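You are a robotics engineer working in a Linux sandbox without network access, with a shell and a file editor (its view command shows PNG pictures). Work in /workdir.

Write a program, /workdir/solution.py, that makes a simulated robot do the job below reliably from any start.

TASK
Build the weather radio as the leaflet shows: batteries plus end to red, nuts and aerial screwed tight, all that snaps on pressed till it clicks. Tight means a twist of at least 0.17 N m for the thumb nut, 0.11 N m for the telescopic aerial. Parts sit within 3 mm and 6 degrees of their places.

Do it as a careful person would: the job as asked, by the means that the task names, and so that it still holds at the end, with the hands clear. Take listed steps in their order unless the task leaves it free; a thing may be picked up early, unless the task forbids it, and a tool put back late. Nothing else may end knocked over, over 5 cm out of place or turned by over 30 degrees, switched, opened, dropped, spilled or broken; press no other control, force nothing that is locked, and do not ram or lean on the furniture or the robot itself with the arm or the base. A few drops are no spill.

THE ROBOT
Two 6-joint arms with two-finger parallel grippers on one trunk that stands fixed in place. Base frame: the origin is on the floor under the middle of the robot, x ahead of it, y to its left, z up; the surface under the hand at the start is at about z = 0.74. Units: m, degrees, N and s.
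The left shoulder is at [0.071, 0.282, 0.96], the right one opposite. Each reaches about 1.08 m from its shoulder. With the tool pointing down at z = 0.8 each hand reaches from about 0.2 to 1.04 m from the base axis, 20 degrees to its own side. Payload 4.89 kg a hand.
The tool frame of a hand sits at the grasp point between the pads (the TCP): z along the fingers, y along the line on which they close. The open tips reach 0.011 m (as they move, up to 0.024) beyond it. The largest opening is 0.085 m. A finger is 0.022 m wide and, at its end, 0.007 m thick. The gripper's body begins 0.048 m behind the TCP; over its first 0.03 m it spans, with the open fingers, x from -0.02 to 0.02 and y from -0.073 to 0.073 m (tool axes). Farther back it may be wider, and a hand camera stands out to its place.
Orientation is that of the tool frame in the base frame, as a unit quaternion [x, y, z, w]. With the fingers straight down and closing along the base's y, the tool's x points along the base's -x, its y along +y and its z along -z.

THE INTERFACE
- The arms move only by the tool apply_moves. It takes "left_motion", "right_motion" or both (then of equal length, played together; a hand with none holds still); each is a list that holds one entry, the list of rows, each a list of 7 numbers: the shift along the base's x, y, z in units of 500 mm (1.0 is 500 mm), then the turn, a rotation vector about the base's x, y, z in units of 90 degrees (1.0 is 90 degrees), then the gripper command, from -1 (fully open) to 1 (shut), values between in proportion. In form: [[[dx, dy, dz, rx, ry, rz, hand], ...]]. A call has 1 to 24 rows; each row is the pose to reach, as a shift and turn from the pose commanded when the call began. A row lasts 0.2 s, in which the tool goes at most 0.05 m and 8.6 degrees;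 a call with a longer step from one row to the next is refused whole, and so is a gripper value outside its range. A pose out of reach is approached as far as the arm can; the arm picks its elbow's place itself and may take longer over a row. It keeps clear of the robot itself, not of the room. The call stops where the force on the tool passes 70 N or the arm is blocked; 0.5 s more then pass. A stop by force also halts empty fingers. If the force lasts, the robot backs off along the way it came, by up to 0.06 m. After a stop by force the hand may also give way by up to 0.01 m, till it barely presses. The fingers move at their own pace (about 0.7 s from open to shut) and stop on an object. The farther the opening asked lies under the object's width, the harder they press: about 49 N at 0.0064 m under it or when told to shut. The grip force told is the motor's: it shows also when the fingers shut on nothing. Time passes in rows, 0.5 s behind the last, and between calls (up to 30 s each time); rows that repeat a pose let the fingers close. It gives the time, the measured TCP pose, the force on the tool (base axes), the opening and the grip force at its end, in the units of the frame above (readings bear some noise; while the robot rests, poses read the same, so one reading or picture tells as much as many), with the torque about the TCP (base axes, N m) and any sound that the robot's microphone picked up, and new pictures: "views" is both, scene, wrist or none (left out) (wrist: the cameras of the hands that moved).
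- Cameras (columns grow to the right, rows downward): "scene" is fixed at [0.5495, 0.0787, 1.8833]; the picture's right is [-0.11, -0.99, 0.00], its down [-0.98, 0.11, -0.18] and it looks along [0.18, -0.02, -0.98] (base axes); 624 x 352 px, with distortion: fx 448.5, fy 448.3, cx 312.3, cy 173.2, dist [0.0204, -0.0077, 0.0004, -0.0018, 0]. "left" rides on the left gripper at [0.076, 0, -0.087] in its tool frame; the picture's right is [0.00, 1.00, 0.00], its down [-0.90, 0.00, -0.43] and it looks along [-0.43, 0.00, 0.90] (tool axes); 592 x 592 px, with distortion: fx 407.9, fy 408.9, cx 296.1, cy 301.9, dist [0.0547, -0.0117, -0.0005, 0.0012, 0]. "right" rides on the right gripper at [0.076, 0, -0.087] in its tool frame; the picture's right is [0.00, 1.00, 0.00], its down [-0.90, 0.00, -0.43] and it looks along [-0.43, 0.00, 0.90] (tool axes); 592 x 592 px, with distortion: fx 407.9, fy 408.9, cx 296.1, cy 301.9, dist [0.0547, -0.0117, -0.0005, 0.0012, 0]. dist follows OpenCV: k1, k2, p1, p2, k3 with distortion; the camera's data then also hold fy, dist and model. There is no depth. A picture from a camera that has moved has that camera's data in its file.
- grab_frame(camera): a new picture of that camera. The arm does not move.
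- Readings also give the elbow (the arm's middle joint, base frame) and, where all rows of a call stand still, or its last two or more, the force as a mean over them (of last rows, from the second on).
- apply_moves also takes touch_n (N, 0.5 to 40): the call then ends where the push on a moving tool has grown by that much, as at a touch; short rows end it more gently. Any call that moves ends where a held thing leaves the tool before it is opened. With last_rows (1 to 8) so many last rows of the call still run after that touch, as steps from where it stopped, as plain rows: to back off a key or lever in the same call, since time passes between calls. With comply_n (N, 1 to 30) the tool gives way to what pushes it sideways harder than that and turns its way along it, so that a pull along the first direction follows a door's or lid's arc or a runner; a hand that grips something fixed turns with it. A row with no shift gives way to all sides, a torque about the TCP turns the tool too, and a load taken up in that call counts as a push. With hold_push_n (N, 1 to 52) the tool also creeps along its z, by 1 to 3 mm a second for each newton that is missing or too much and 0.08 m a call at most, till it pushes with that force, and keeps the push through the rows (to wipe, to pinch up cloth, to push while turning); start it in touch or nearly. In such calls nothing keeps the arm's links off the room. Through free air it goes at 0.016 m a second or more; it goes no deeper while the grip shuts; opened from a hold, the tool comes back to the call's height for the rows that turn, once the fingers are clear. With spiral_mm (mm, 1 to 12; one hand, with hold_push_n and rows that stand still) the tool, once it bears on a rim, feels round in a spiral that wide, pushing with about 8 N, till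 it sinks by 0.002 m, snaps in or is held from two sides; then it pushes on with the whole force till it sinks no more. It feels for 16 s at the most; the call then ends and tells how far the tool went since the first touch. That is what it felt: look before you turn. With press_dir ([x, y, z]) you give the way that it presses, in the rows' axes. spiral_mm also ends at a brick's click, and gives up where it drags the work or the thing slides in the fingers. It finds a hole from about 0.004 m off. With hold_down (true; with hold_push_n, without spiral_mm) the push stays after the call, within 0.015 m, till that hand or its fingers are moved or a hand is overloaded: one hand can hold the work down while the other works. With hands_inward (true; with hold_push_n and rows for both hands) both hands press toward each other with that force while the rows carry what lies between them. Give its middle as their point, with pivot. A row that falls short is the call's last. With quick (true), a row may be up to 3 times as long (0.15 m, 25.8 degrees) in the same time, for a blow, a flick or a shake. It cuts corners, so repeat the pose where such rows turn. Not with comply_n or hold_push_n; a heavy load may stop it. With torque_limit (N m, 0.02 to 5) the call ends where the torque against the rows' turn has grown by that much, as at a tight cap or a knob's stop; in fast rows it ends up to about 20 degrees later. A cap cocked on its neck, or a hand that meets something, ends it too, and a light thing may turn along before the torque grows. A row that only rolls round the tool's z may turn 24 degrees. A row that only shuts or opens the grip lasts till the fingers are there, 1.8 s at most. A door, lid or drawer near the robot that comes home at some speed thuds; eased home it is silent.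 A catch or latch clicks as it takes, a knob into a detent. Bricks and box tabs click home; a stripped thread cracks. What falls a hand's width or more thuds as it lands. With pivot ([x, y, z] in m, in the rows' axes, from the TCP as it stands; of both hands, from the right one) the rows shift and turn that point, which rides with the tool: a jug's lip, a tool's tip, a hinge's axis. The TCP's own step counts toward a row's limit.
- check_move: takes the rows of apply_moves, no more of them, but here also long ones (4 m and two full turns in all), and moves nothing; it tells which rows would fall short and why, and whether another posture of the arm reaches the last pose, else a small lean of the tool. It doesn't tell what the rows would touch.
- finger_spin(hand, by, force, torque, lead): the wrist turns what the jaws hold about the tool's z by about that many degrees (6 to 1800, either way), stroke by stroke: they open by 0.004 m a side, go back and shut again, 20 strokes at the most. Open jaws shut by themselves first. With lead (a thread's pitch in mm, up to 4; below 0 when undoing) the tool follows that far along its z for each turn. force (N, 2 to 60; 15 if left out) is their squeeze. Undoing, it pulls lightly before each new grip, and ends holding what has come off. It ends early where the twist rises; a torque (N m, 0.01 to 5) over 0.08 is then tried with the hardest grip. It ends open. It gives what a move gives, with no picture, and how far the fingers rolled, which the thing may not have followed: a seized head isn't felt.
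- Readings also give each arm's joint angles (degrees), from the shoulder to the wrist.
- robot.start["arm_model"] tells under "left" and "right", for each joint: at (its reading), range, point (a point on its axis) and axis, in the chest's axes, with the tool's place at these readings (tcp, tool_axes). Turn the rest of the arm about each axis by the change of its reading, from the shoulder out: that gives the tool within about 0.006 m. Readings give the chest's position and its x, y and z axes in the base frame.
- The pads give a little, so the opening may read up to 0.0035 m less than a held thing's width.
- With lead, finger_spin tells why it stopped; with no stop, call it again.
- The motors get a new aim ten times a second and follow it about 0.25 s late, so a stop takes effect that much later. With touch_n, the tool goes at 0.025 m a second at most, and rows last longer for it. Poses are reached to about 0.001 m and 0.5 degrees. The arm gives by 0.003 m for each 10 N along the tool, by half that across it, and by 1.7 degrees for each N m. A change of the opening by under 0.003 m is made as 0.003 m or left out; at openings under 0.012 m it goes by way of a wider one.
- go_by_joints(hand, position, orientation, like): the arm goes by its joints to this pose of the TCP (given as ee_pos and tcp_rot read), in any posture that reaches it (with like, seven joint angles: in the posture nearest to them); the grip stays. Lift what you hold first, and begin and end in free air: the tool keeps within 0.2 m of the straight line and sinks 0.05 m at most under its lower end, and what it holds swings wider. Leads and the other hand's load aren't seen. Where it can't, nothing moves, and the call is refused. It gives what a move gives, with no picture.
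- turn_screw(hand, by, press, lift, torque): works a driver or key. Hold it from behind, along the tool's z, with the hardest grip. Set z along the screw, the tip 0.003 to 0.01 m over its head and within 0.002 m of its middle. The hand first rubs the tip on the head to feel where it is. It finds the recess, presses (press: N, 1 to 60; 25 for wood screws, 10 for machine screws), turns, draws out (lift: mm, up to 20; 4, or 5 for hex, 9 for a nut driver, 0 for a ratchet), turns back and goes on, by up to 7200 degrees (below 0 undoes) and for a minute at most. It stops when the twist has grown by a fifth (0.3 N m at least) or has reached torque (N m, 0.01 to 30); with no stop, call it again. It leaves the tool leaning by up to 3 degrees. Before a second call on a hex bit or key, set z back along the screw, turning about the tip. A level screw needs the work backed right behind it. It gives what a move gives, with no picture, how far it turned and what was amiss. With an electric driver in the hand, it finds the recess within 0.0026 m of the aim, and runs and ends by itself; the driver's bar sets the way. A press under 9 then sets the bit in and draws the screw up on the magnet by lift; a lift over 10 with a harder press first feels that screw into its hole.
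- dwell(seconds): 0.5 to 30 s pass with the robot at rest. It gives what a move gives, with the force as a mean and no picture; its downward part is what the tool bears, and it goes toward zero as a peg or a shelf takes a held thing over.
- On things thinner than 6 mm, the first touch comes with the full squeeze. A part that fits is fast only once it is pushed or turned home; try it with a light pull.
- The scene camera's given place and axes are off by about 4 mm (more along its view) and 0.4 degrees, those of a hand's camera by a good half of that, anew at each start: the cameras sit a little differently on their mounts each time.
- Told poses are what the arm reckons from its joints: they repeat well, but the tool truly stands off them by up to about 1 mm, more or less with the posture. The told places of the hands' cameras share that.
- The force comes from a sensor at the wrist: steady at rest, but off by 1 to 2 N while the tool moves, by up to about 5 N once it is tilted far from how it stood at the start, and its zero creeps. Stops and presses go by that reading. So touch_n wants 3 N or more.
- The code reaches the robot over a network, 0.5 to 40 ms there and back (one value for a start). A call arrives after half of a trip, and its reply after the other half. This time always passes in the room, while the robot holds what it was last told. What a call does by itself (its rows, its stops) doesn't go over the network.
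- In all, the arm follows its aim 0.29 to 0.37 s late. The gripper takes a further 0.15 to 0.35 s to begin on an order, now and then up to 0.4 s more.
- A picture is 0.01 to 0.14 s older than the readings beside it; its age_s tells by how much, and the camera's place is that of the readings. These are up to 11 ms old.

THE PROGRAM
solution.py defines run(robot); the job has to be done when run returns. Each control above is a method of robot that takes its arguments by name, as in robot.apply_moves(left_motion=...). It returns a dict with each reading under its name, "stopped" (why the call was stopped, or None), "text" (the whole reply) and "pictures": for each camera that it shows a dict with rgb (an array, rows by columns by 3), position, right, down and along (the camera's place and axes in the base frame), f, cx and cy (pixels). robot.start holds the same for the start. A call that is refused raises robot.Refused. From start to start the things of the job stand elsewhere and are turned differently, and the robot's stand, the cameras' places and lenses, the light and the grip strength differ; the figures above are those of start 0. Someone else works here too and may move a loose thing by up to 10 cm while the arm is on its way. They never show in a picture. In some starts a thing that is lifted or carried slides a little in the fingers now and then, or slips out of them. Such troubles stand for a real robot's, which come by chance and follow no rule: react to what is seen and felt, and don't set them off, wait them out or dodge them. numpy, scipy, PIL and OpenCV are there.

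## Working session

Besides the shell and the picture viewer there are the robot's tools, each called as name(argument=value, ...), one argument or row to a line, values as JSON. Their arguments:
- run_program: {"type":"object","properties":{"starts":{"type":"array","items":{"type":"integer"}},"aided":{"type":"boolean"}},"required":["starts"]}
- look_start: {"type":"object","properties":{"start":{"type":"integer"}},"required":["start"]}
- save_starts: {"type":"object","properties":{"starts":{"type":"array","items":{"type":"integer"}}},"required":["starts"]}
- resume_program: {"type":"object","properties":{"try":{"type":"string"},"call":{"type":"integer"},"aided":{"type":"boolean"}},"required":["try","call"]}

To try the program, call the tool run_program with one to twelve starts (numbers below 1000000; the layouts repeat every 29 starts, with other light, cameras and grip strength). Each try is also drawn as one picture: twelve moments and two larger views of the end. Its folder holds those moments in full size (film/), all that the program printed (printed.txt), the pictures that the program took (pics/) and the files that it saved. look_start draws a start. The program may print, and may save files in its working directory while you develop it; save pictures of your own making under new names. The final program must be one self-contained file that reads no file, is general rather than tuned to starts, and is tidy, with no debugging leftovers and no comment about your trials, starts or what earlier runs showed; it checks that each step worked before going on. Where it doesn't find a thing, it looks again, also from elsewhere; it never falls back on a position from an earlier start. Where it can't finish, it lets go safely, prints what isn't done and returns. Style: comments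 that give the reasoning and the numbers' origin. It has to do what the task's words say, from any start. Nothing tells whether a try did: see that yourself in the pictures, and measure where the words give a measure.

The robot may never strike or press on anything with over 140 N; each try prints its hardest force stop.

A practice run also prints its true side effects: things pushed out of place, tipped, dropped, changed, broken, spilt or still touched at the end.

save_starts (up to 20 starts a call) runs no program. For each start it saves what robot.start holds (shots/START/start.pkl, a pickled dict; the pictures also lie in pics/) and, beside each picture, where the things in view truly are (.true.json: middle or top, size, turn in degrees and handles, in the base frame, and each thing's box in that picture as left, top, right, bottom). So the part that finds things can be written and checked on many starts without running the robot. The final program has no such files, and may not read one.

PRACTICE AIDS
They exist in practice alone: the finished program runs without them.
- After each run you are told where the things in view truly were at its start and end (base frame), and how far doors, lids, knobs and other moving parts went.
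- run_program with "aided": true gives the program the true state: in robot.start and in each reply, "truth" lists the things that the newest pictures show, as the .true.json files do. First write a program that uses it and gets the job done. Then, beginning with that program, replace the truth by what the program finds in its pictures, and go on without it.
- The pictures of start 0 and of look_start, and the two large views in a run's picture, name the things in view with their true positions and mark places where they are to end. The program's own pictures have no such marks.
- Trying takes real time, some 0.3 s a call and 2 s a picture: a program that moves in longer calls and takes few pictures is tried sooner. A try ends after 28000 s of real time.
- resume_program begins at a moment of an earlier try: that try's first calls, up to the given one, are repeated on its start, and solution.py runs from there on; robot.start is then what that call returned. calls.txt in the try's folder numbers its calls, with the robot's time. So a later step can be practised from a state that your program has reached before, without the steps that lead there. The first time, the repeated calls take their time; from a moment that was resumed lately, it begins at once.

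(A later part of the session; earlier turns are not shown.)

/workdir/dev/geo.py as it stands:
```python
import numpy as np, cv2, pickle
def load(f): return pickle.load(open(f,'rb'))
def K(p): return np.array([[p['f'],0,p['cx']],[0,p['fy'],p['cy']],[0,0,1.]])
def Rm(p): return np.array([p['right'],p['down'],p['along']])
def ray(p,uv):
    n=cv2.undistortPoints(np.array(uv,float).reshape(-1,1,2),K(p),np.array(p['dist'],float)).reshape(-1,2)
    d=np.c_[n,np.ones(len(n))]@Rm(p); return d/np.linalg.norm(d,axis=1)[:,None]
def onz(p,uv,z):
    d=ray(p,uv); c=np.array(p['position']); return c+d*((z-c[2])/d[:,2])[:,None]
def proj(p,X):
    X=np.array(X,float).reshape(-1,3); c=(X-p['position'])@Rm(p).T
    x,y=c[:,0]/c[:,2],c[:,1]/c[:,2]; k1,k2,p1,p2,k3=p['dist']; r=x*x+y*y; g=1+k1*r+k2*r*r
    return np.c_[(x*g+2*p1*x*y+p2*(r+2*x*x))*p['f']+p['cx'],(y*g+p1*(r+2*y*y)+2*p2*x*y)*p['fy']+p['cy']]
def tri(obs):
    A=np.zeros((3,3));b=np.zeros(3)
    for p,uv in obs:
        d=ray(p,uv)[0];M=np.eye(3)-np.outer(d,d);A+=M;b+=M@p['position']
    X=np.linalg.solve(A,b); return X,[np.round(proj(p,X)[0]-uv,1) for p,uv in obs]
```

```bash
cd /workdir; cat dev/lib.py dev/t5.py dev/base.py dev/v.py dev/crop.py; cat dev/t4.py
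```

```text
import glob,pickle,os
for _f in sorted(glob.glob('/workdir/src/[a-z]_*.py')): exec(compile(open(_f).read(),_f,'exec'))
def load(f): return pickle.load(open(f,'rb'))
def topcol(v):
    im=v.rgb[::4,::4].reshape(-1,3); r,g,b=im.T+1
    m=(r/g>0.9)&(r/g<1.3)&(b/g>0.65)&(b/g<1.15)&(g>70)
    return np.median(im[m],0)
def mkview(f,fingers=True):
    p=load(f) if isinstance(f,str) else f; v=View(p); v.balance(topcol(v))
    if fingers: v.hidden[365:,:170]=True; v.hidden[365:,432:]=True
    return v
def draw(v,items,sc=2,crop=None,gamma=0.8):
    im=cv2.resize((255*(np.clip(v.rgb,0,255)/255)**gamma).astype(np.uint8)[:,:,::-1],None,fx=sc,fy=sc,interpolation=cv2.INTER_CUBIC)
    allp=[]
    for it in items:
        shape,T=it[:2]; o=Outline(v,shape,T,it[2] if len(it)>2 else (),3000); px=v.project(carry(T,o.points)); off,w=o.match(T,3); allp.append(px)
        for p,a,b in zip(px,off,w):
            cv2.circle(im,tuple(np.round((p+0.5)*sc-0.5).astype(int)),1,(0,255,0) if b>0 and abs(a)<1.5 else (255,0,255),-1)
    if crop:
        c=np.vstack(allp); c=((c.min(0)+c.max(0))/2*sc).astype(int) if len(c) else np.array([300,300])*sc
        im=cv2.copyMakeBorder(im,crop,crop,crop,crop,0)[c[1]:c[1]+2*crop,c[0]:c[0]+2*crop]
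    return im
def sheet(ims,cols,f='/workdir/dev/m.png'):
    ims=list(ims)
    while len(ims)%cols: ims.append(ims[0]*0)
    cv2.imwrite(f,np.vstack([np.hstack(ims[i:i+cols]) for i in range(0,len(ims),cols)]))
def yaw(T): return np.degrees(np.arctan2(T[1,0],T[0,0]))
from ba import *
from t3 import V,M
exec(open('shapes0.py').read())
def P(x,y,yw): return pose([x,y,.74])@spin(Z,yw)
def lying(x,y,yw,r,mid): return pose([x,y,.74+r*MM])@spin(Z,yw)@spin(Y,90)@pose([0,0,-mid*MM])
def vs(n,c): return [(V(os.path.basename(f)[:-4],c),c) for f in sorted(glob.glob(f'../runs/006_start0/{n}_*.pkl'))]
panel=[box(-38.5,0,0,4,203,160,'cream'),box(-34,22,18,28,12,78,'black'),box(-34,56,4,18,11,10,'black'),box(-34,-12,4,18,11,10,'black'),disc(45,-58,4,12,11,'black',8),disc(45,-58,4,4.1,8,'hole')]
panel+=[disc(x,y,4,4.1,r,'hole') for x,y,r in [(-122,62,4),(-122,-10,3.5),(45,-13,3.5),(20,36,5),(-95,-46,5),(-52,-46,5),(-2,-46,5)]]
panel+=[box(-90,25+6*k,4,4.1,2*np.sqrt(27**2-(6*k)**2),2.2,'black') for k in range(-4,5)]
board=[box(0,0,0,4,128,42,'green'),box(-47,0,4,20,18,18,'steel'),box(-4,0,4,20,18,18,'steel'),box(46,0,4,20,28,28,'steel')]+[disc(x,0,20,41,2.8,'brass') for x in (-47,-4,46)]+[disc(x,13,4,14,3.3,'blue') for x in (-30,-20)]+[disc(24,13,4,14,3.3,'copper'),disc(16,-13,4,14,3,'black'),box(-25,-14,4,6,18,7,'black')]
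FREE=[.01,.01,.003,.1,.1,.1]
G=[dict(name='panel',solids=panel,T=P(.875,.357,72)@pose([.0395,0,0]),views=vs('panel',0),floor=4.1,spacing=2),
 dict(name='board',solids=board,T=P(.684,.426,171),views=vs('board',0),floor=4.1),
 dict(name='crank',solids=[disc(0,0,0,17,11,'black'),box(18,0,0,4.5,30,12,'black'),disc(28,0,4.5,26.5,5.5,'yellow')],T=pose([.651,.168,.751])@spin(Z,186)@spin(Y,10)@spin(X,90),views=vs('crank',0),leeway=FREE),
 dict(name='cap',solids=[disc(0,0,0,24,15,'red'),disc(0,0,24,28,12.5,'red')],T=P(.727,.232,0),views=vs('cap',0)),
 dict(name='tknob',solids=[disc(0,0,0,16.5,17,'teal')],T=P(.612,.112,0),views=vs('tknob',0)),
 dict(name='nut',solids=[disc(0,0,0,15.5,12.5,'brass')],T=P(.616,-.004,0),views=vs('nut',0)),
 dict(name='knob',solids=[disc(0,0,0,16.5,11,'black')],T=P(.95,.171,0),views=[(V(n,0),0) for n in ('chA_0','chA_90','panel_-45','chB_90')]),
 dict(name='spk',solids=[disc(0,0,0,15,15,'black'),disc(0,0,15,22,20,'steel'),disc(0,0,22,32,27,'steel'),disc(0,0,32,32.2,24,'black')],T=P(.684,.011,0),views=vs('spk',0)),
 dict(name='dyn',solids=[box(0,0,0,20,40,40,'blue'),disc(0,0,20,33,16,'steel'),disc(0,0,33,53,3,'steel')],T=P(.741,-.285,19),views=vs('dyn',1)+vs('bulb',1)+vs('rod',1)),
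 dict(name='rod',solids=[disc(0,0,-33,33,5,'black'),disc(0,0,-16,16,8,'copper')],T=lying(.714,-.365,44,8,0),views=vs('rod',1),floor=-99),
 dict(name='bat',solids=[disc(0,0,-25,-24,12.8,'steel'),disc(0,0,-24,13,13,'purple'),disc(0,0,13,23.5,13,'white'),disc(0,0,23.5,25,3.5,'steel')],T=lying(.884,-.364,33,13,0),views=vs('bat',1),floor=-24.5),
 dict(name='lid',solids=[box(0,0,0,9,75,160,'orange'),box(0,0,9,24,10,50,'orange')],T=P(.945,-.215,0),views=vs('lid',1)+vs('chC',1)+vs('dyn',1)),
 dict(name='bulb',solids=[disc(0,0,0,12,4.5,'steel'),disc(0,0,12,27,7,'white'),disc(0,0,27,31,5,'white')],T=pose([.634,-.2905,.7455])@spin(Z,-28)@spin(Y,85),views=vs('bulb',1)+vs('dyn',1)+vs('rod',1),leeway=FREE),
]

def chassis_solids():
    F=6
    s = [box(0,0,2,F,279,159,'orange'), box(0,-78.5,2,42,280,3,'orange'), box(0,78.5,2,42,280,3,'orange'),
         box(-138.5,0,2,42,3,160,'orange'), box(138.5,0,2,42,3,160,'orange'), box(64,0,F,42,4,154,'orange'),
         disc(-90,25,F,20,20,'black',16)]
    for x,y in [(-122,-11),(45,-13),(-122,62)]:
        s += [disc(x,y,F,42,7,'black'), disc(x,y,42,57,3,'steel')]
    s += [disc(45,-58,F,42,9,'black',5)]
    for x in (-74,-28): s += [disc(x,-46,F,18,8,'black'), disc(x,-46,18,27,2,'steel')]
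    s += [box(-106,-46,F,18,6,36,'black'), box(10,-46,F,18,6,36,'black')]
    s += [box(20,13.5,F,12,49,3.5,'black'),box(20,58.5,F,12,49,3.5,'black'),box(-2.5,36,F,12,3.5,49,'black'),box(42.5,36,F,12,3.5,49,'black')]
    for y in (8,60): s += [box(-34.5,y,F,22,17,6,'black'),box(-41.5,y,22,30,2.5,6,'black'),box(-27.5,y,22,30,2.5,6,'black')]
    s += [box(-34.5,-1.5,F,29,10,2.5,'black'),box(-34.5,69.5,F,29,10,2.5,'black')]
    for y in (-43.5,0,43.5):
        s += [box(102,y,F,13.5,40,32,'black'), box(130,y,F,34.5,4,18,'red'), box(74,y,F,34.5,4,18,'black'),
              box(114,y+.6,13.5,13.6,10,2.5,'white'),box(114,y+.6,13.5,13.6,2.5,10,'white'),box(90,y+3.5,13.5,13.6,9,4.5,'white')]
        s += [box(102+a*17,y+b*15,13.5,25,6,2.5,'black') for a in (-1,1) for b in (-1,1)]
    return s
fs=sorted(glob.glob('../runs/006_start0/ch*.pkl'))
ch=dict(name='ch',solids=chassis_solids(),T=pose([.815,.0445,.74])@spin(Z,-90),views=[(mkview(f),int('chC' in f)) for f in fs],spacing=2,floor=-1,fixed=[0],leeway=[.01,.01,.003,1e-5,1e-5,.1])
for g,(n,s,T) in zip(G,load('G0.pkl')): g['T']=T
G=[g for g in G if g['name'] not in ('bulb','lid')]
G[0]['fixed']=[0]+list(range(13,22)); G[1]['fixed']=[0]
for g in G:
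    if g['name']=='rod': g['solids']=[disc(0,0,-33,33,5,'black'),disc(0,0,-15,15,7.8,'copper')]; g['fixed']=[0,1]
G=[ch]+G
bundle(G,M,(8,6,5,4),dims=False)
bundle(G,M,(4,3,3,3,3),dimsig=0.7)
pickle.dump(M,open('M1.pkl','wb'))
for g in G: print(g['name']); show(g)
import numpy as np, cv2, pickle, time
from scipy.spatial.transform import Rotation as Rot

def down(yaw=0.0, pitch=0.0):
    """tool pointing down; yaw about base z; pitch>0 swings the fingers forward (away from the camera side)"""
    return Rot.from_euler('z', yaw, degrees=True) * Rot.from_euler('y', -pitch, degrees=True) * Rot.from_quat([0, 1, 0, 0])

class Bot:
    def __init__(s, robot):
        s.r = robot; s.last = robot.start; s.grip = {'left': -1.0, 'right': -1.0}; s.n = 0
    def pos(s, h): return np.array(s.last[h + '_ee_pos'])
    def rot(s, h): return Rot.from_quat(s.last[h + '_tcp_rot'])
    def move(s, h, p=None, R=None, w=None, step=0.045, astep=8.0, **kw):
        p0, R0 = s.pos(h), s.rot(h)
        p = p0 if p is None else np.array(p, float); R = R0 if R is None else R
        if w is not None: s.grip[h] = float(np.clip(1 - 2 * w / 0.085, -1, 1))
        d = p - p0; rv = (R * R0.inv()).as_rotvec(degrees=True)
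        n = int(max(1, np.ceil(np.linalg.norm(d) / step), np.ceil(np.linalg.norm(rv) / astep)))
        done = 0
        while done < n:
            k = min(24, n - done)
            rows = [[*(d * (i + 1) / n / 0.5), *(rv * (i + 1) / n / 90), s.grip[h]] for i in range(k)]
            s.last = s.r.apply_moves(**{h + '_motion': [[[float(x) for x in r] for r in rows]]}, **kw)
            done += k
            if s.last['stopped']:
                print('stopped', s.last['stopped']); break
        return s.last
    def shot(s, h, name=None):
        r = s.r.grab_frame(camera=h)
        pic = r['pictures'][h]
        d = dict(pic); d['tcp'] = s.pos(h) if h != 'scene' else None; d['quat'] = s.rot(h).as_quat() if h != 'scene' else None; d['truth'] = r.get('truth')
        pickle.dump(d, open(f'{name or s.n}.pkl', 'wb')); s.n += 1
        return pic
    def look(s, h, target, dist, yaw=0.0, elev=90.0):
        """camera looks at target from dist; elev 90 = straight down"""
        R = down(yaw, (90 - elev) - 25.5)
        along = R.apply([-0.4305, 0, 0.9026])
        cam = np.array(target) - dist * along
        s.move(h, cam - R.apply([0.076, 0, -0.087]), R)

def ik(h, p, R):
    """joint angles (deg) + spare reach (m)"""
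    sg = 1.0 if h == 'left' else -1.0
    M = R.as_matrix(); z = M[:, 2]
    W = np.array(p) - 0.242 * z - np.array([0.06, 0.42 * sg, 0.96])
    r = np.hypot(W[0], W[1])
    if r < 0.15: return None, -1
    hd = np.arctan2(W[1], W[0]) + sg * np.arcsin(0.134 / r)
    f = np.array([np.cos(hd), np.sin(hd), 0]); n = np.array([-np.sin(hd), np.cos(hd), 0])
    a = np.cross(z, n); s6 = np.linalg.norm(a); a /= max(s6, 1e-9)
    P = W - 0.1 * a; u, v = P @ f, P[2]; d = np.hypot(u, v)
    spare = 0.8168 - d
    c = np.clip((d * d - 0.425**2 - 0.392**2) / (2 * 0.425 * 0.392), -1, 1); q4 = np.arccos(c)
    q2 = np.arctan2(u, v) - np.arctan2(0.392 * np.sin(q4), 0.425 + 0.392 * c)
    q5 = q2 + q4 + np.arctan2(a[2], a @ f)
    q6 = np.arctan2(s6, -sg * (z @ n))
    q7 = sg * np.arctan2(-M[:, 1] @ a, -M[:, 0] @ a)
    return np.degrees([-sg * hd, q2, 0, q4, q5, q6, q7]), spare

def fk(h, q):
    sg = 1.0 if h == 'left' else -1.0
    q1, q2, _, q4, q5, q6, q7 = np.radians(q); hd = -sg * q1
    f = np.array([np.cos(hd), np.sin(hd), 0]); n = np.array([-np.sin(hd), np.cos(hd), 0]); up = np.array([0, 0, 1.])
    P = np.array([0.06, 0.42 * sg, 0.96]) + 0.425 * (np.sin(q2) * f + np.cos(q2) * up) + 0.392 * (np.sin(q2 + q4) * f + np.cos(q2 + q4) * up) - sg * 0.134 * n
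    e = q5 - q2 - q4; a = np.cos(e) * f + np.sin(e) * up
    z = -sg * np.cos(q6) * n + np.sin(q6) * np.cross(n, a)
    b = np.cross(z, -a)
    x = -a * np.cos(q7) - sg * np.sin(q7) * b
    return P + 0.1 * a + 0.242 * z, Rot.from_matrix(np.c_[x, np.cross(z, x), z])

def go(s, h, p, R):
    q0 = ik(h, s.pos(h), s.rot(h))[0]; q1, sp = ik(h, p, R)
    if sp < 0 or abs(q1[6]) > 174: print('unreachable', p, q1, sp); return False
    n = 1
    while True:
        P = [fk(h, q0 + (q1 - q0) * i / n) for i in range(n + 1)]
        if all(np.linalg.norm(a[0] - b[0]) < 0.045 and (a[1] * b[1].inv()).magnitude() < np.radians(8) for a, b in zip(P, P[1:])): break
        n += 1
    P = P[1:]
    while P:
        p0, R0 = s.pos(h), s.rot(h)
        rows = [[float(x) for x in [*((a - p0) / 0.5), *((b * R0.inv()).as_rotvec(degrees=True) / 90), s.grip[h]]] for a, b in P[:20]]
        P = P[20:]
        s.last = s.r.apply_moves(**{h + '_motion': [rows]})
        if s.last['stopped']: print('go stopped', s.last['stopped']); return False
    return True
Bot.go = go
def lookpose(target, dist, yaw, elev):
    R = down(yaw, (90 - elev) - 25.5)
    cam = np.array(target) - dist * R.apply([-0.4305, 0, 0.9026])
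    return cam - R.apply([0.076, 0, -0.087]), R
import pickle,sys,cv2,numpy as np
# usage: v.py scale cols files...
sc=float(sys.argv[1]); cols=int(sys.argv[2]); ims=[]
for f in sys.argv[3:]:
    im=pickle.load(open(f,'rb'))['rgb'][:,:,::-1] if f.endswith('pkl') else cv2.imread(f)
    im=cv2.resize(im,None,fx=sc,fy=sc,interpolation=cv2.INTER_CUBIC if sc>1 else cv2.INTER_AREA)
    cv2.putText(im,f.split('/')[-1][:-4],(4,16),0,0.5,(0,255,255),1)
    ims.append(im)
H=max(i.shape[0] for i in ims);W=max(i.shape[1] for i in ims)
ims=[cv2.copyMakeBorder(i,0,H-i.shape[0],0,W-i.shape[1],0) for i in ims]
while len(ims)%cols: ims.append(ims[0]*0)
cv2.imwrite('/workdir/dev/m.png',np.vstack([np.hstack(ims[i:i+cols]) for i in range(0,len(ims),cols)]))
import pickle,sys,cv2,numpy as np
# crop.py half scale cols file[:cx,cy] ...
hw=int(sys.argv[1]); sc=float(sys.argv[2]); cols=int(sys.argv[3]); ims=[]
for a in sys.argv[4:]:
    f,*c=a.split(':'); c=[int(x) for x in c[0].split(',')] if c else [296,280]
    im=pickle.load(open(f,'rb'))['rgb'][:,:,::-1] if f.endswith('pkl') else cv2.imread(f)
    im=cv2.copyMakeBorder(im,hw,hw,hw,hw,0)[c[1]:c[1]+2*hw,c[0]:c[0]+2*hw]
    im=(255*(im/255.)**0.7).astype(np.uint8)
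    im=cv2.resize(im,None,fx=sc,fy=sc,interpolation=cv2.INTER_CUBIC)
    cv2.putText(im,a.split('/')[-1],(4,16),0,0.5,(0,255,255),1)
    ims.append(im)
while len(ims)%cols: ims.append(ims[0]*0)
cv2.imwrite('/workdir/dev/m.png',np.vstack([np.hstack(ims[i:i+cols]) for i in range(0,len(ims),cols)]))
from ba import *
from t3 import V,M
exec(open('shapes0.py').read())
def P(x,y,yw): return pose([x,y,.74])@spin(Z,yw)
def lying(x,y,yw,r,mid): return pose([x,y,.74+r*MM])@spin(Z,yw)@spin(Y,90)@pose([0,0,-mid*MM])
def vs(n,c): return [(V(os.path.basename(f)[:-4],c),c) for f in sorted(glob.glob(f'../runs/006_start0/{n}_*.pkl'))]
panel=[box(-38.5,0,0,4,203,160,'cream'),box(-34,22,18,28,12,78,'black'),box(-34,56,4,18,11,10,'black'),box(-34,-12,4,18,11,10,'black'),disc(45,-58,4,12,11,'black',8),disc(45,-58,4,4.1,8,'hole')]
panel+=[disc(x,y,4,4.1,r,'hole') for x,y,r in [(-122,62,4),(-122,-10,3.5),(45,-13,3.5),(20,36,5),(-95,-46,5),(-52,-46,5),(-2,-46,5)]]
panel+=[box(-90,25+6*k,4,4.1,2*np.sqrt(27**2-(6*k)**2),2.2,'black') for k in range(-4,5)]
board=[box(0,0,0,4,128,42,'green'),box(-47,0,4,20,18,18,'steel'),box(-4,0,4,20,18,18,'steel'),box(46,0,4,20,28,28,'steel')]+[disc(x,0,20,41,2.8,'brass') for x in (-47,-4,46)]+[disc(x,13,4,14,3.3,'blue') for x in (-30,-20)]+[disc(24,13,4,14,3.3,'copper'),disc(16,-13,4,14,3,'black'),box(-25,-14,4,6,18,7,'black')]
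FREE=[.01,.01,.003,.1,.1,.1]
G=[dict(name='panel',solids=panel,T=P(.875,.357,72)@pose([.0395,0,0]),views=vs('panel',0),floor=4.1,spacing=2),
 dict(name='board',solids=board,T=P(.684,.426,171),views=vs('board',0),floor=4.1),
 dict(name='crank',solids=[disc(0,0,0,17,11,'black'),box(18,0,0,4.5,30,12,'black'),disc(28,0,4.5,26.5,5.5,'yellow')],T=pose([.651,.168,.751])@spin(Z,186)@spin(Y,10)@spin(X,90),views=vs('crank',0),leeway=FREE),
 dict(name='cap',solids=[disc(0,0,0,24,15,'red'),disc(0,0,24,28,12.5,'red')],T=P(.727,.232,0),views=vs('cap',0)),
 dict(name='tknob',solids=[disc(0,0,0,16.5,17,'teal')],T=P(.612,.112,0),views=vs('tknob',0)),
 dict(name='nut',solids=[disc(0,0,0,15.5,12.5,'brass')],T=P(.616,-.004,0),views=vs('nut',0)),
 dict(name='knob',solids=[disc(0,0,0,16.5,11,'black')],T=P(.95,.171,0),views=[(V(n,0),0) for n in ('chA_0','chA_90','panel_-45','chB_90')]),
 dict(name='spk',solids=[disc(0,0,0,15,15,'black'),disc(0,0,15,22,20,'steel'),disc(0,0,22,32,27,'steel'),disc(0,0,32,32.2,24,'black')],T=P(.684,.011,0),views=vs('spk',0)),
 dict(name='dyn',solids=[box(0,0,0,20,40,40,'blue'),disc(0,0,20,33,16,'steel'),disc(0,0,33,53,3,'steel')],T=P(.741,-.285,19),views=vs('dyn',1)+vs('bulb',1)+vs('rod',1)),
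 dict(name='rod',solids=[disc(0,0,-33,33,5,'black'),disc(0,0,-16,16,8,'copper')],T=lying(.714,-.365,44,8,0),views=vs('rod',1),floor=-99),
 dict(name='bat',solids=[disc(0,0,-25,-24,12.8,'steel'),disc(0,0,-24,13,13,'purple'),disc(0,0,13,23.5,13,'white'),disc(0,0,23.5,25,3.5,'steel')],T=lying(.884,-.364,33,13,0),views=vs('bat',1),floor=-24.5),
 dict(name='lid',solids=[box(0,0,0,9,75,160,'orange'),box(0,0,9,24,10,50,'orange')],T=P(.945,-.215,0),views=vs('lid',1)+vs('chC',1)+vs('dyn',1)),
 dict(name='bulb',solids=[disc(0,0,0,12,4.5,'steel'),disc(0,0,12,27,7,'white'),disc(0,0,27,31,5,'white')],T=pose([.634,-.2905,.7455])@spin(Z,-28)@spin(Y,85),views=vs('bulb',1)+vs('dyn',1)+vs('rod',1),leeway=FREE),
]
bundle(G,M,(16,12,8,6),dims=False,fitmount=False)
bundle(G,M,(8,6,4,3,3,3),dimsig=1.0,fitmount=False)
for g in G: print(g['name'],np.round(g['T'][:3,:3],2).tolist() if 'leeway' in g else ''); show(g)
pickle.dump([(g['name'],g['solids'],g['T']) for g in G],open('G0.pkl','wb'))
ims=[draw(g['views'][k][0],[(g['shape'],g['T'])],2 if g['name'] not in('panel','lid','board') else 1,180) for g in G for k in (0,1)]
sheet(ims[1:],5)
names=list(COLOURS)
for g in G:
    acc={}
    for v,c in g['views']:
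        px=np.mgrid[4:588:2,4:588:2].reshape(2,-1).T.astype(float); px=px[v.shows(px)]
        d,b,t=cast([(g['shape'],g['T'])],v.eye,v.rays(px))
        for k in set(t[b>=0]): acc.setdefault(names[k],[]).append(np.median(v.colour[px[t==k,1].astype(int),px[t==k,0].astype(int)],0))
    print(g['name'],{k:np.round(np.median(x,0),2).tolist() for k,x in acc.items()})
```

```bash
cd /workdir; ls start0 start0/pics pics shots/0 shots/0/pics runs/007_start0; cat shots/0/pics/000_scene.true.json | head -80; cat dev/ba.py dev/t3.py dev/mos.py
```

```text
pics:

runs/007_start0:
aer_hand.pkl
aer_s1.pkl
aer_s2.pkl
aer_u.pkl
bat_hand.pkl
bat_s1.pkl
bat_s2.pkl
bat_u.pkl
board_hand.pkl
board_s1.pkl
board_s2.pkl
board_u.pkl
calls.txt
cap_hand.pkl
cap_s1.pkl
cap_s2.pkl
cap_u.pkl
dyn_hand.pkl
dyn_s1.pkl
dyn_s2.pkl
dyn_u.pkl
film
film.png
grip_a0.03.pkl
grip_a0.085.pkl
grip_b0.03.pkl
grip_b0.085.pkl
lid_hand.pkl
lid_s1.pkl
lid_s2.pkl
lid_u.pkl
nut_hand.pkl
nut_s1.pkl
nut_s2.pkl
nut_u.pkl
panel_hand.pkl
panel_s1.pkl
panel_s2.pkl
panel_u.pkl
pics
printed.txt
rod_hand.pkl
rod_s1.pkl
rod_s2.pkl
rod_u.pkl
solution.py
spk_hand.pkl
spk_s1.pkl
spk_s2.pkl
spk_u.pkl
tknob_hand.pkl
tknob_s1.pkl
tknob_s2.pkl
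tknob_u.pkl

shots/0:
pics
start.pkl

shots/0/pics:
000_left.json
000_left.png
000_left.true.json
000_right.json
000_right.png
000_right.true.json
000_scene.json
000_scene.png
000_scene.true.json

start0:
pics

start0/pics:
000_left.json
000_left.png
000_right.json
000_right.png
000_scene.json
000_scene.png
{"time_s": 0.0, "things": [{"name": "radio chassis", "centre": [0.815, 0.045, 0.769], "size": [0.28, 0.16, 0.058], "yaw": -90.0, "tilt": 0, "foot_top_z": [0.74, 0.798], "box": [255, 110, 372, 185]}, {"name": "loudspeaker", "centre": [0.684, 0.011, 0.756], "size": [0.054, 0.054, 0.033], "yaw": -25.0, "tilt": 0, "foot_top_z": [0.74, 0.773], "box": [322, 185, 344, 207]}, {"name": "dynamo", "centre": [0.741, -0.285, 0.766], "size": [0.04, 0.04, 0.053], "yaw": 19.0, "tilt": 0, "foot_top_z": [0.74, 0.793], "box": [433, 152, 455, 173]}, {"name": "tuner board", "centre": [0.684, 0.426, 0.76], "size": [0.128, 0.042, 0.041], "yaw": 171.0, "tilt": 0, "foot_top_z": [0.74, 0.781], "box": [161, 192, 180, 243]}, {"name": "radio panel", "centre": [0.875, 0.357, 0.754], "size": [0.203, 0.16, 0.028], "yaw": 72.0, "tilt": 0, "foot_top_z": [0.74, 0.768], "box": [145, 104, 237, 178]}, {"name": "ferrite rod", "centre": [0.714, -0.365, 0.748], "size": [0.066, 0.016, 0.016], "yaw": 44.0, "tilt": 0, "foot_top_z": [0.74, 0.756], "box": [464, 160, 488, 176]}, {"name": "radio battery", "centre": [0.953, 0.077, 0.753], "size": [0.05, 0.026, 0.026], "yaw": -106.0, "tilt": 0, "foot_top_z": [0.74, 0.766], "box": [285, 93, 305, 106]}, {"name": "radio battery", "centre": [0.677, 0.078, 0.753], "size": [0.05, 0.026, 0.026], "yaw": 178.0, "tilt": 0, "foot_top_z": [0.74, 0.766], "box": [301, 193, 312, 213]}, {"name": "radio battery", "centre": [0.884, -0.364, 0.753], "size": [0.05, 0.026, 0.026], "yaw":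 33.0, "tilt": 6, "foot_top_z": [0.739, 0.767], "box": [455, 97, 475, 116]}, {"name": "battery lid", "centre": [0.945, -0.215, 0.752], "size": [0.075, 0.16, 0.024], "yaw": 0.0, "tilt": 0, "foot_top_z": [0.74, 0.764], "box": [373, 75, 437, 108]}, {"name": "thumb nut", "centre": [0.616, -0.004, 0.748], "size": [0.025, 0.025, 0.016], "yaw": -154.0, "tilt": 0, "foot_top_z": [0.74, 0.756], "box": [337, 219, 347, 228]}, {"name": "thumb nut", "centre": [0.734, -0.2, 0.748], "size": [0.025, 0.025, 0.016], "yaw": 36.0, "tilt": 0, "foot_top_z": [0.74, 0.756], "box": [406, 164, 417, 175]}, {"name": "telescopic aerial", "centre": [0.664, -0.248, 0.815], "size": [0.018, 0.018, 0.134], "yaw": -80.0, "tilt": 0, "foot_top_z": [0.748, 0.882], "box": [431, 185, 452, 198]}, {"name": "small knob", "centre": [0.954, -0.028, 0.749], "size": [0.022, 0.022, 0.017], "yaw": -105.0, "tilt": 0, "foot_top_z": [0.74, 0.757], "box": [330, 90, 339, 101]}, {"name": "small knob", "centre": [0.95, 0.171, 0.749], "size": [0.022, 0.022, 0.017], "yaw": -15.0, "tilt": 0, "foot_top_z": [0.74, 0.757], "box": [255, 100, 264, 110]}, {"name": "tuning knob", "centre": [0.612, 0.112, 0.749], "size": [0.034, 0.034, 0.017], "yaw": 38.0, "tilt": 0, "foot_top_z": [0.74, 0.757], "box": [289, 224, 303, 237]}]}from lib import *
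def bundle(groups,mounts,iters=(10,8,6,4,3,3,3),dims=True,fitmount=True,dimsig=2.0):
    """groups: list of dict(solids,T,views=[(view,cam)],spacing,leeway); dims free per solid"""
    for reach in iters:
        blocks=[];N=12
        for g in groups:
            g.setdefault('init',np.array(g['solids'],float)); g['solids']=np.array(g['solids'],float)
            g['shape']=Shape(*g['solids'],spacing=g.get('spacing',1.5)); g['o']=N; N+=6+7*len(g['solids'])
        H=np.zeros((N,N));b=np.zeros(N);res=[]
        for g in groups:
            sh,T=g['shape'],g['T']
            for v,c in g['views']:
                v.T=v.told@mounts[c]
                o=Outline(v,sh,T,g.get('others',()),2000); off,w=o.match(T,reach)
                if not len(off): continue
                w=robust(off,w,reach)/5; J=np.zeros((len(off),N)); S=o.slopes(T,T[:3,3]); J[:,g['o']:g['o']+6]=S
                Sc=-o.slopes(T,v.eye); J[:,6*c:6*c+6]=np.c_[Sc[:,:3]@v.T[:3,:3],Sc[:,3:]@v.T[:3,:3]]
                sol=sh.edges(carry(inverse(T),v.eye))[2][o.index]; u=(o.points-sh.centre[sol])/sh.half[sol]; gl=S[:,:3]@T[:3,:3]*MM
                for n,(s,uu,gg) in enumerate(zip(sol,u,gl)):
                    k=g['o']+6+7*s; J[n,k:k+2]=gg[:2]
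                    J[n,k+2]=gg[2]*(1-uu[2])/2; J[n,k+5]=gg[2]*(1+uu[2])/2
                    if sh.round[s]:
                        r=np.hypot(*uu[:2]); J[n,k+(3 if r>0.99 else 6)]=gg[:2]@uu[:2]/r
                    else: J[n,k+3:k+5]=gg[:2]*uu[:2]
                H+=J.T@(J*w[:,None]); b+=J.T@(w*off); res.append(np.sqrt((w*off**2).sum()/w.sum()))
        P=np.zeros(N); P[:12]=1/np.square([.003]*3+[.005]*3+[.003]*3+[.005]*3) if fitmount else 1e14
        for g in groups:
            P[g['o']:g['o']+6]=1/np.square(g.get('leeway',[.01,.01,1e-5,1e-5,1e-5,.1]))
            n=len(g['solids']); sg=np.full((n,7),dimsig if dims else 1e-4); sg[:,2]=np.where(g['init'][:,2]-g['init'][:,5]<g.get('floor',0.1),1e-4,sg[:,2])
            for s in g.get('fixed',[]): sg[s]=1e-4
            P[g['o']+6:g['o']+6+7*n]=1/sg.ravel()**2
        x=np.linalg.solve(H+np.diag(P),b)
        for c in (0,1): mounts[c]=mounts[c]@twisted(np.eye(4),x[6*c:6*c+6],np.zeros(3))
        for g in groups:
            g['T']=twisted(g['T'],x[g['o']:g['o']+6],g['T'][:3,3]); d=x[g['o']+6:g['o']+6+7*len(g['solids'])].reshape(-1,7); s=g['solids']
            s[:,:2]+=d[:,:2]; s[:,2]+=(d[:,2]+d[:,5])/2; s[:,5]=np.maximum(s[:,5]+(d[:,5]-d[:,2])/2,0.05); s[:,3]+=d[:,3]; s[:,4]+=np.where(s[:,6]>=0,d[:,3],d[:,4]); s[:,6]+=np.where(s[:,6]>0,d[:,6],0)
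            s[:,3:5]=np.maximum(s[:,3:5],0.3)
    print('rms',np.round(res,2))
    for c in (0,1): print('mount',np.round(mounts[c][:3,3]*1000,2),np.round(turn_between(np.eye(4),mounts[c]),2))
    for g in groups: print(g.get('name'),np.round(g['T'][:3,3],4),round(yaw(g['T']),2))
def show(g):
    names=list(COLOURS)
    for s in g['solids']:
        if s[6]<0: print(f" box({s[0]:.1f},{s[1]:.1f}, {s[2]-s[5]:.1f},{s[2]+s[5]:.1f}, {2*s[3]:.1f},{2*s[4]:.1f},{names[int(s[7])]})",end='')
        else: print(f" disc({s[0]:.1f},{s[1]:.1f}, {s[2]-s[5]:.1f},{s[2]+s[5]:.1f}, {s[3]:.1f},{names[int(s[7])]},{s[6]:.1f})",end='')
    print()
from lib import *
M=load('M0.pkl')
def V(n,c,run='006'): 
    v=mkview(f'../runs/{run}_start0/{n}.pkl'); v.T=v.told@M[c]; return v
def ortho(v,T,z,w,h,res):
    xs=np.arange(-w/2,w/2,res); ys=np.arange(h/2,-h/2,-res); Xg,Yg=np.meshgrid(xs,ys)
    uv=v.project(carry(T,np.dstack([Xg,Yg,Xg*0+z]))).astype(np.float32)
    im=cv2.remap(v.rgb,uv,None,cv2.INTER_CUBIC)[:,:,::-1]; im=(255*(np.clip(im,0,255)/255.)**0.7).astype(np.uint8).copy()
    for g in np.arange(-0.2,0.2,0.01):
        u=int(round((g+w/2)/res)); vv=int(round((h/2-g)/res))
        for g2 in np.arange(-0.2,0.2,0.01): cv2.circle(im,(u,int(round((h/2-g2)/res))),1,(0,0,255),-1)
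        cv2.putText(im,f'{g*1000:.0f}',(u-8,12),0,0.35,(0,0,255),1); cv2.putText(im,f'{g*1000:.0f}',(0,vv+4),0,0.35,(0,0,255),1)
    return im
if __name__=='__main__':
    Tp=pose([.875,.357,.74])@spin(Z,72); Tb=pose([.684,.426,.74])@spin(Z,171); Tl=pose([.945,-.215,.74])
    a=[ortho(V('panel_-45',0),Tp,z,.22,.18,.00025) for z in (.004,.028)]
    b=[ortho(V('board_-120',0),Tb,z,.14,.06,.00025*.14/.11/2*1.5) for z in (.004,.019,.041)]
    Tc=pose([.64,.177,.74])
    c=[ortho(V(n,0),Tc,z,.07,.07,.0002) for n,z in (('crank_-120',.008),('crank_-45',.008),('crank_45',.008),('crank_120',.008))]+[ortho(V('lid_90',1),Tl@spin(Z,90),.024,.07,.07,.0002)]
    W=1760; rows=[np.hstack(x) for x in (a,b,c)]
    cv2.imwrite('m.png',np.vstack([cv2.copyMakeBorder(r,0,0,0,max(0,W-r.shape[1]),0)[:,:W] for r in rows]))
from geo import *
import sys
def ortho(p,res=0.0018,z=0.75):
    xs=np.arange(1.15,0.52,-res); ys=np.arange(0.58,-0.62,-res)
    X,Y=np.meshgrid(xs,ys,indexing='ij'); uv=proj(p,np.c_[X.ravel(),Y.ravel(),np.full(X.size,z)]).reshape(*X.shape,2).astype(np.float32)
    im=cv2.remap(p['rgb'],uv[...,0],uv[...,1],cv2.INTER_LINEAR)
    H,W=p['rgb'].shape[:2]
    ok=(uv[...,0]>0)&(uv[...,0]<W-1)&(uv[...,1]>0)&(uv[...,1]<H-1)
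    if H==592: ok&=~((uv[...,1]>365)&(abs(uv[...,0]-303)>135))
    return im,ok,Y
out=[]
for s in map(int,sys.argv[1:]):
    P=load(f'../shots/{s}/start.pkl')['pictures']
    im,_,Y=ortho(P['scene'])
    for c in ['left','right']:
        a,ok,_=ortho(P[c]); im[ok]=a[ok]
    im=np.ascontiguousarray(im[:,:,::-1]); cv2.putText(im,str(s),(5,25),0,1,(0,0,255),2); out.append(im)
while len(out)%3: out.append(out[0]*0)
cv2.imwrite('m.png',np.vstack([np.hstack(out[i:i+3]) for i in range(0,len(out),3)]))
```

View /workdir/start0/pics/000_scene.png

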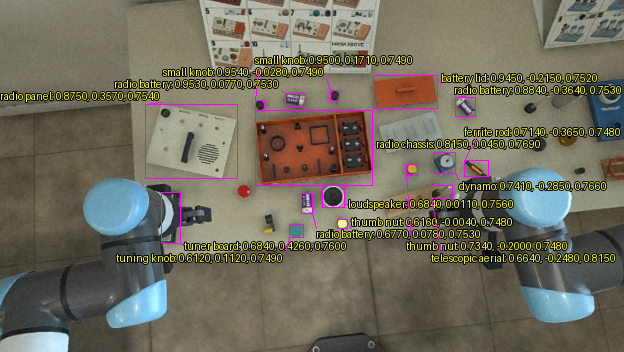

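```bash
cd /workdir; ls runs/004_start0 runs/005_start0 runs/006_start0 | head -150; cat runs/007_start0/printed.txt | head -60; cat dev/e1.py
```

```text
runs/004_start0:
calls.txt
ch_a.pkl
film
film.png
leaf_a.pkl
leaf_b.pkl
pics
printed.txt
solution.py

runs/005_start0:
calls.txt
film
film.png
leaf_0_0.11.pkl
leaf_0_0.31.pkl
leaf_1_0.11.pkl
leaf_1_0.31.pkl
leaf_2_0.11.pkl
leaf_2_0.31.pkl
pics
printed.txt
solution.py

runs/006_start0:
bat_-57.pkl
bat_123.pkl
bat_33.pkl
board_-120.pkl
board_-45.pkl
board_120.pkl
board_45.pkl
bulb_0.pkl
bulb_90.pkl
calls.txt
cap_-90.pkl
cap_90.pkl
chA_-135.pkl
chA_-90.pkl
chA_0.pkl
chA_90.pkl
chB_-135.pkl
chB_-90.pkl
chB_0.pkl
chB_90.pkl
chC_-90.pkl
chC_0.pkl
chC_135.pkl
chC_90.pkl
crank_-120.pkl
crank_-45.pkl
crank_120.pkl
crank_45.pkl
dyn_0.pkl
film
film.png
lid_-90.pkl
lid_0.pkl
lid_90.pkl
nut_-90.pkl
nut_90.pkl
panel_-120.pkl
panel_-45.pkl
panel_120.pkl
panel_45.pkl
pics
printed.txt
rod_-90.pkl
rod_0.pkl
rod_90.pkl
solution.py
spk_-90.pkl
spk_90.pkl
tknob_-90.pkl
tknob_90.pkl
board 0.0181 [-0.4, -0.5, 0.3]
[0.0, -0.5, -0.8]
panel 0.012 [-0.5, -0.2, 1.5]
[0.2, -0.4, -2.0]
cap 0.0295 [-0.2, -0.2, 0.9]
[0.1, -0.5, 0.0]
tknob 0.0336 [-0.4, -0.4, 0.5]
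[-0.2, -0.2, 0.0]
spk 0.0536 [-0.5, -0.2, 0.1]
[-0.6, -0.3, -0.7]
nut 0.0248 [-0.3, -0.6, 0.2]
[-0.3, -0.3, -0.8]
aer 0.0084 [-0.1, -0.1, 0.6]
[-0.2, -0.2, -0.1]
dyn 0.04 [-0.4, -0.1, 0.6]
[-0.3, -0.6, -0.4]
rod 0.0155 [0.1, -0.6, 0.1]
[0.0, -0.3, -0.3]
bat 0.0252 [0.0, -0.4, 0.8]
[-0.1, -0.1, -0.4]
unreachable [0.945, -0.215, 0.93] [  4.55942122  75.13104376   0.           0.          75.13104376
  90.         -85.44057878] -0.009359136122902734
lid 0.0 [-2.6, -0.3, 23.3]
stopped stopped in row 2 (right hand): the held thing left the tool; the commanded pose is now the measured one
[-0.2, 0.0, 0.0]
unreachable [0.945, -0.215, 0.97] [  4.55942122  72.48463991   0.           0.          72.48463991
  90.         -85.44057878] -0.020516498224739887
def run(robot):
    b = Bot(robot)
    park={'left':[0.45,0.45,1.05],'right':[0.45,-0.45,1.05]}
    b.go('right', park['right'],down())
    def show(h,name,x,y,z,yaw,w,dist=0.16,dz=-0.025):
        o='left' if h=='right' else 'right'; sg=1 if h=='left' else -1
        b.go(h,[x,y,0.93],down(yaw)); b.move(h,[x,y,z+0.04],w=w); b.move(h,[x,y,z],step=0.01)
        b.move(h,w=0); print(name,b.last[h+'_grip_width'],b.last[h+'_force'])
        b.move(h,[x,y,z+0.03],step=0.01); b.shot(h,name+'_hand'); b.move(h,[x,y,0.97 if name!='aer' else 1.03]); print(b.last[h+'_force'])
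        t=np.array([0.62,sg*0.05,1.05]); b.go(h,t,down(sg*45))
        b.go(o,*lookpose(t+[0,0,dz],dist+0.05,sg*45,0))
        b.go(o,*lookpose(t+[0,0,dz],dist,sg*45,0)); b.shot(o,name+'_s1')
        b.go(h,t,down(-sg*45)); b.shot(o,name+'_s2')
        b.go(o,*lookpose(t+[0,0,dz],dist,sg*45,-45)); b.shot(o,name+'_u')
        b.go(o,*lookpose(t+[0,0,dz],dist+0.08,sg*45,0))
        b.go(o,park[o],down())
        b.go(h,[x,y,0.97 if name!='aer' else 1.03],down(yaw)); b.move(h,[x,y,z+0.02]); b.move(h,[x,y,z],step=0.005); b.move(h,w=w); b.move(h,[x,y,0.95])
    show('left','board',0.684,0.426,0.768,-9,0.07,0.18)
    show('left','panel',0.875,0.357,0.777,-18,0.04,0.26)
    show('left','cap',0.727,0.232,0.774,0,0.05)
    show('left','tknob',0.612,0.112,0.769,90,0.055)
    show('left','spk',0.684,0.011,0.775,90,0.075)
    show('left','nut',0.616,-0.004,0.769,0,0.05)
    b.go('left',park['left'],down())
    show('right','aer',0.664,-0.248,0.885,0,0.04,0.22,-0.07)
    show('right','dyn',0.741,-0.285,0.772,19,0.06)
    show('right','rod',0.714,-0.365,0.767,44,0.04)
    show('right','bat',0.884,-0.364,0.768,33,0.05)
    show('right','lid',0.945,-0.215,0.774,90,0.04,0.2)
    t=np.array([0.62,-0.05,1.05])
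    for w in [0.085,0.03]:
        b.go('right',t,down(-45)); b.move('right',w=w)
        b.go('left',*lookpose(t+[0,0,0.06],0.3,-45,0)); b.shot('left',f'grip_a{w}')
        b.go('right',t,down(45)); b.shot('left',f'grip_b{w}')
```

```bash
cd /workdir/dev; python v.py 1 3 ../runs/005_start0/leaf_*.pkl; cp m.png m1.png;  python crop.py 170 1.1 5 ../runs/007_start0/{board,panel,cap,tknob,spk,nut,aer,dyn,rod,bat}_s1.pkl ../runs/007_start0/{board,panel,cap,tknob,spk,nut,aer,dyn,rod,bat}_u.pkl
```

```text
(no output)
```

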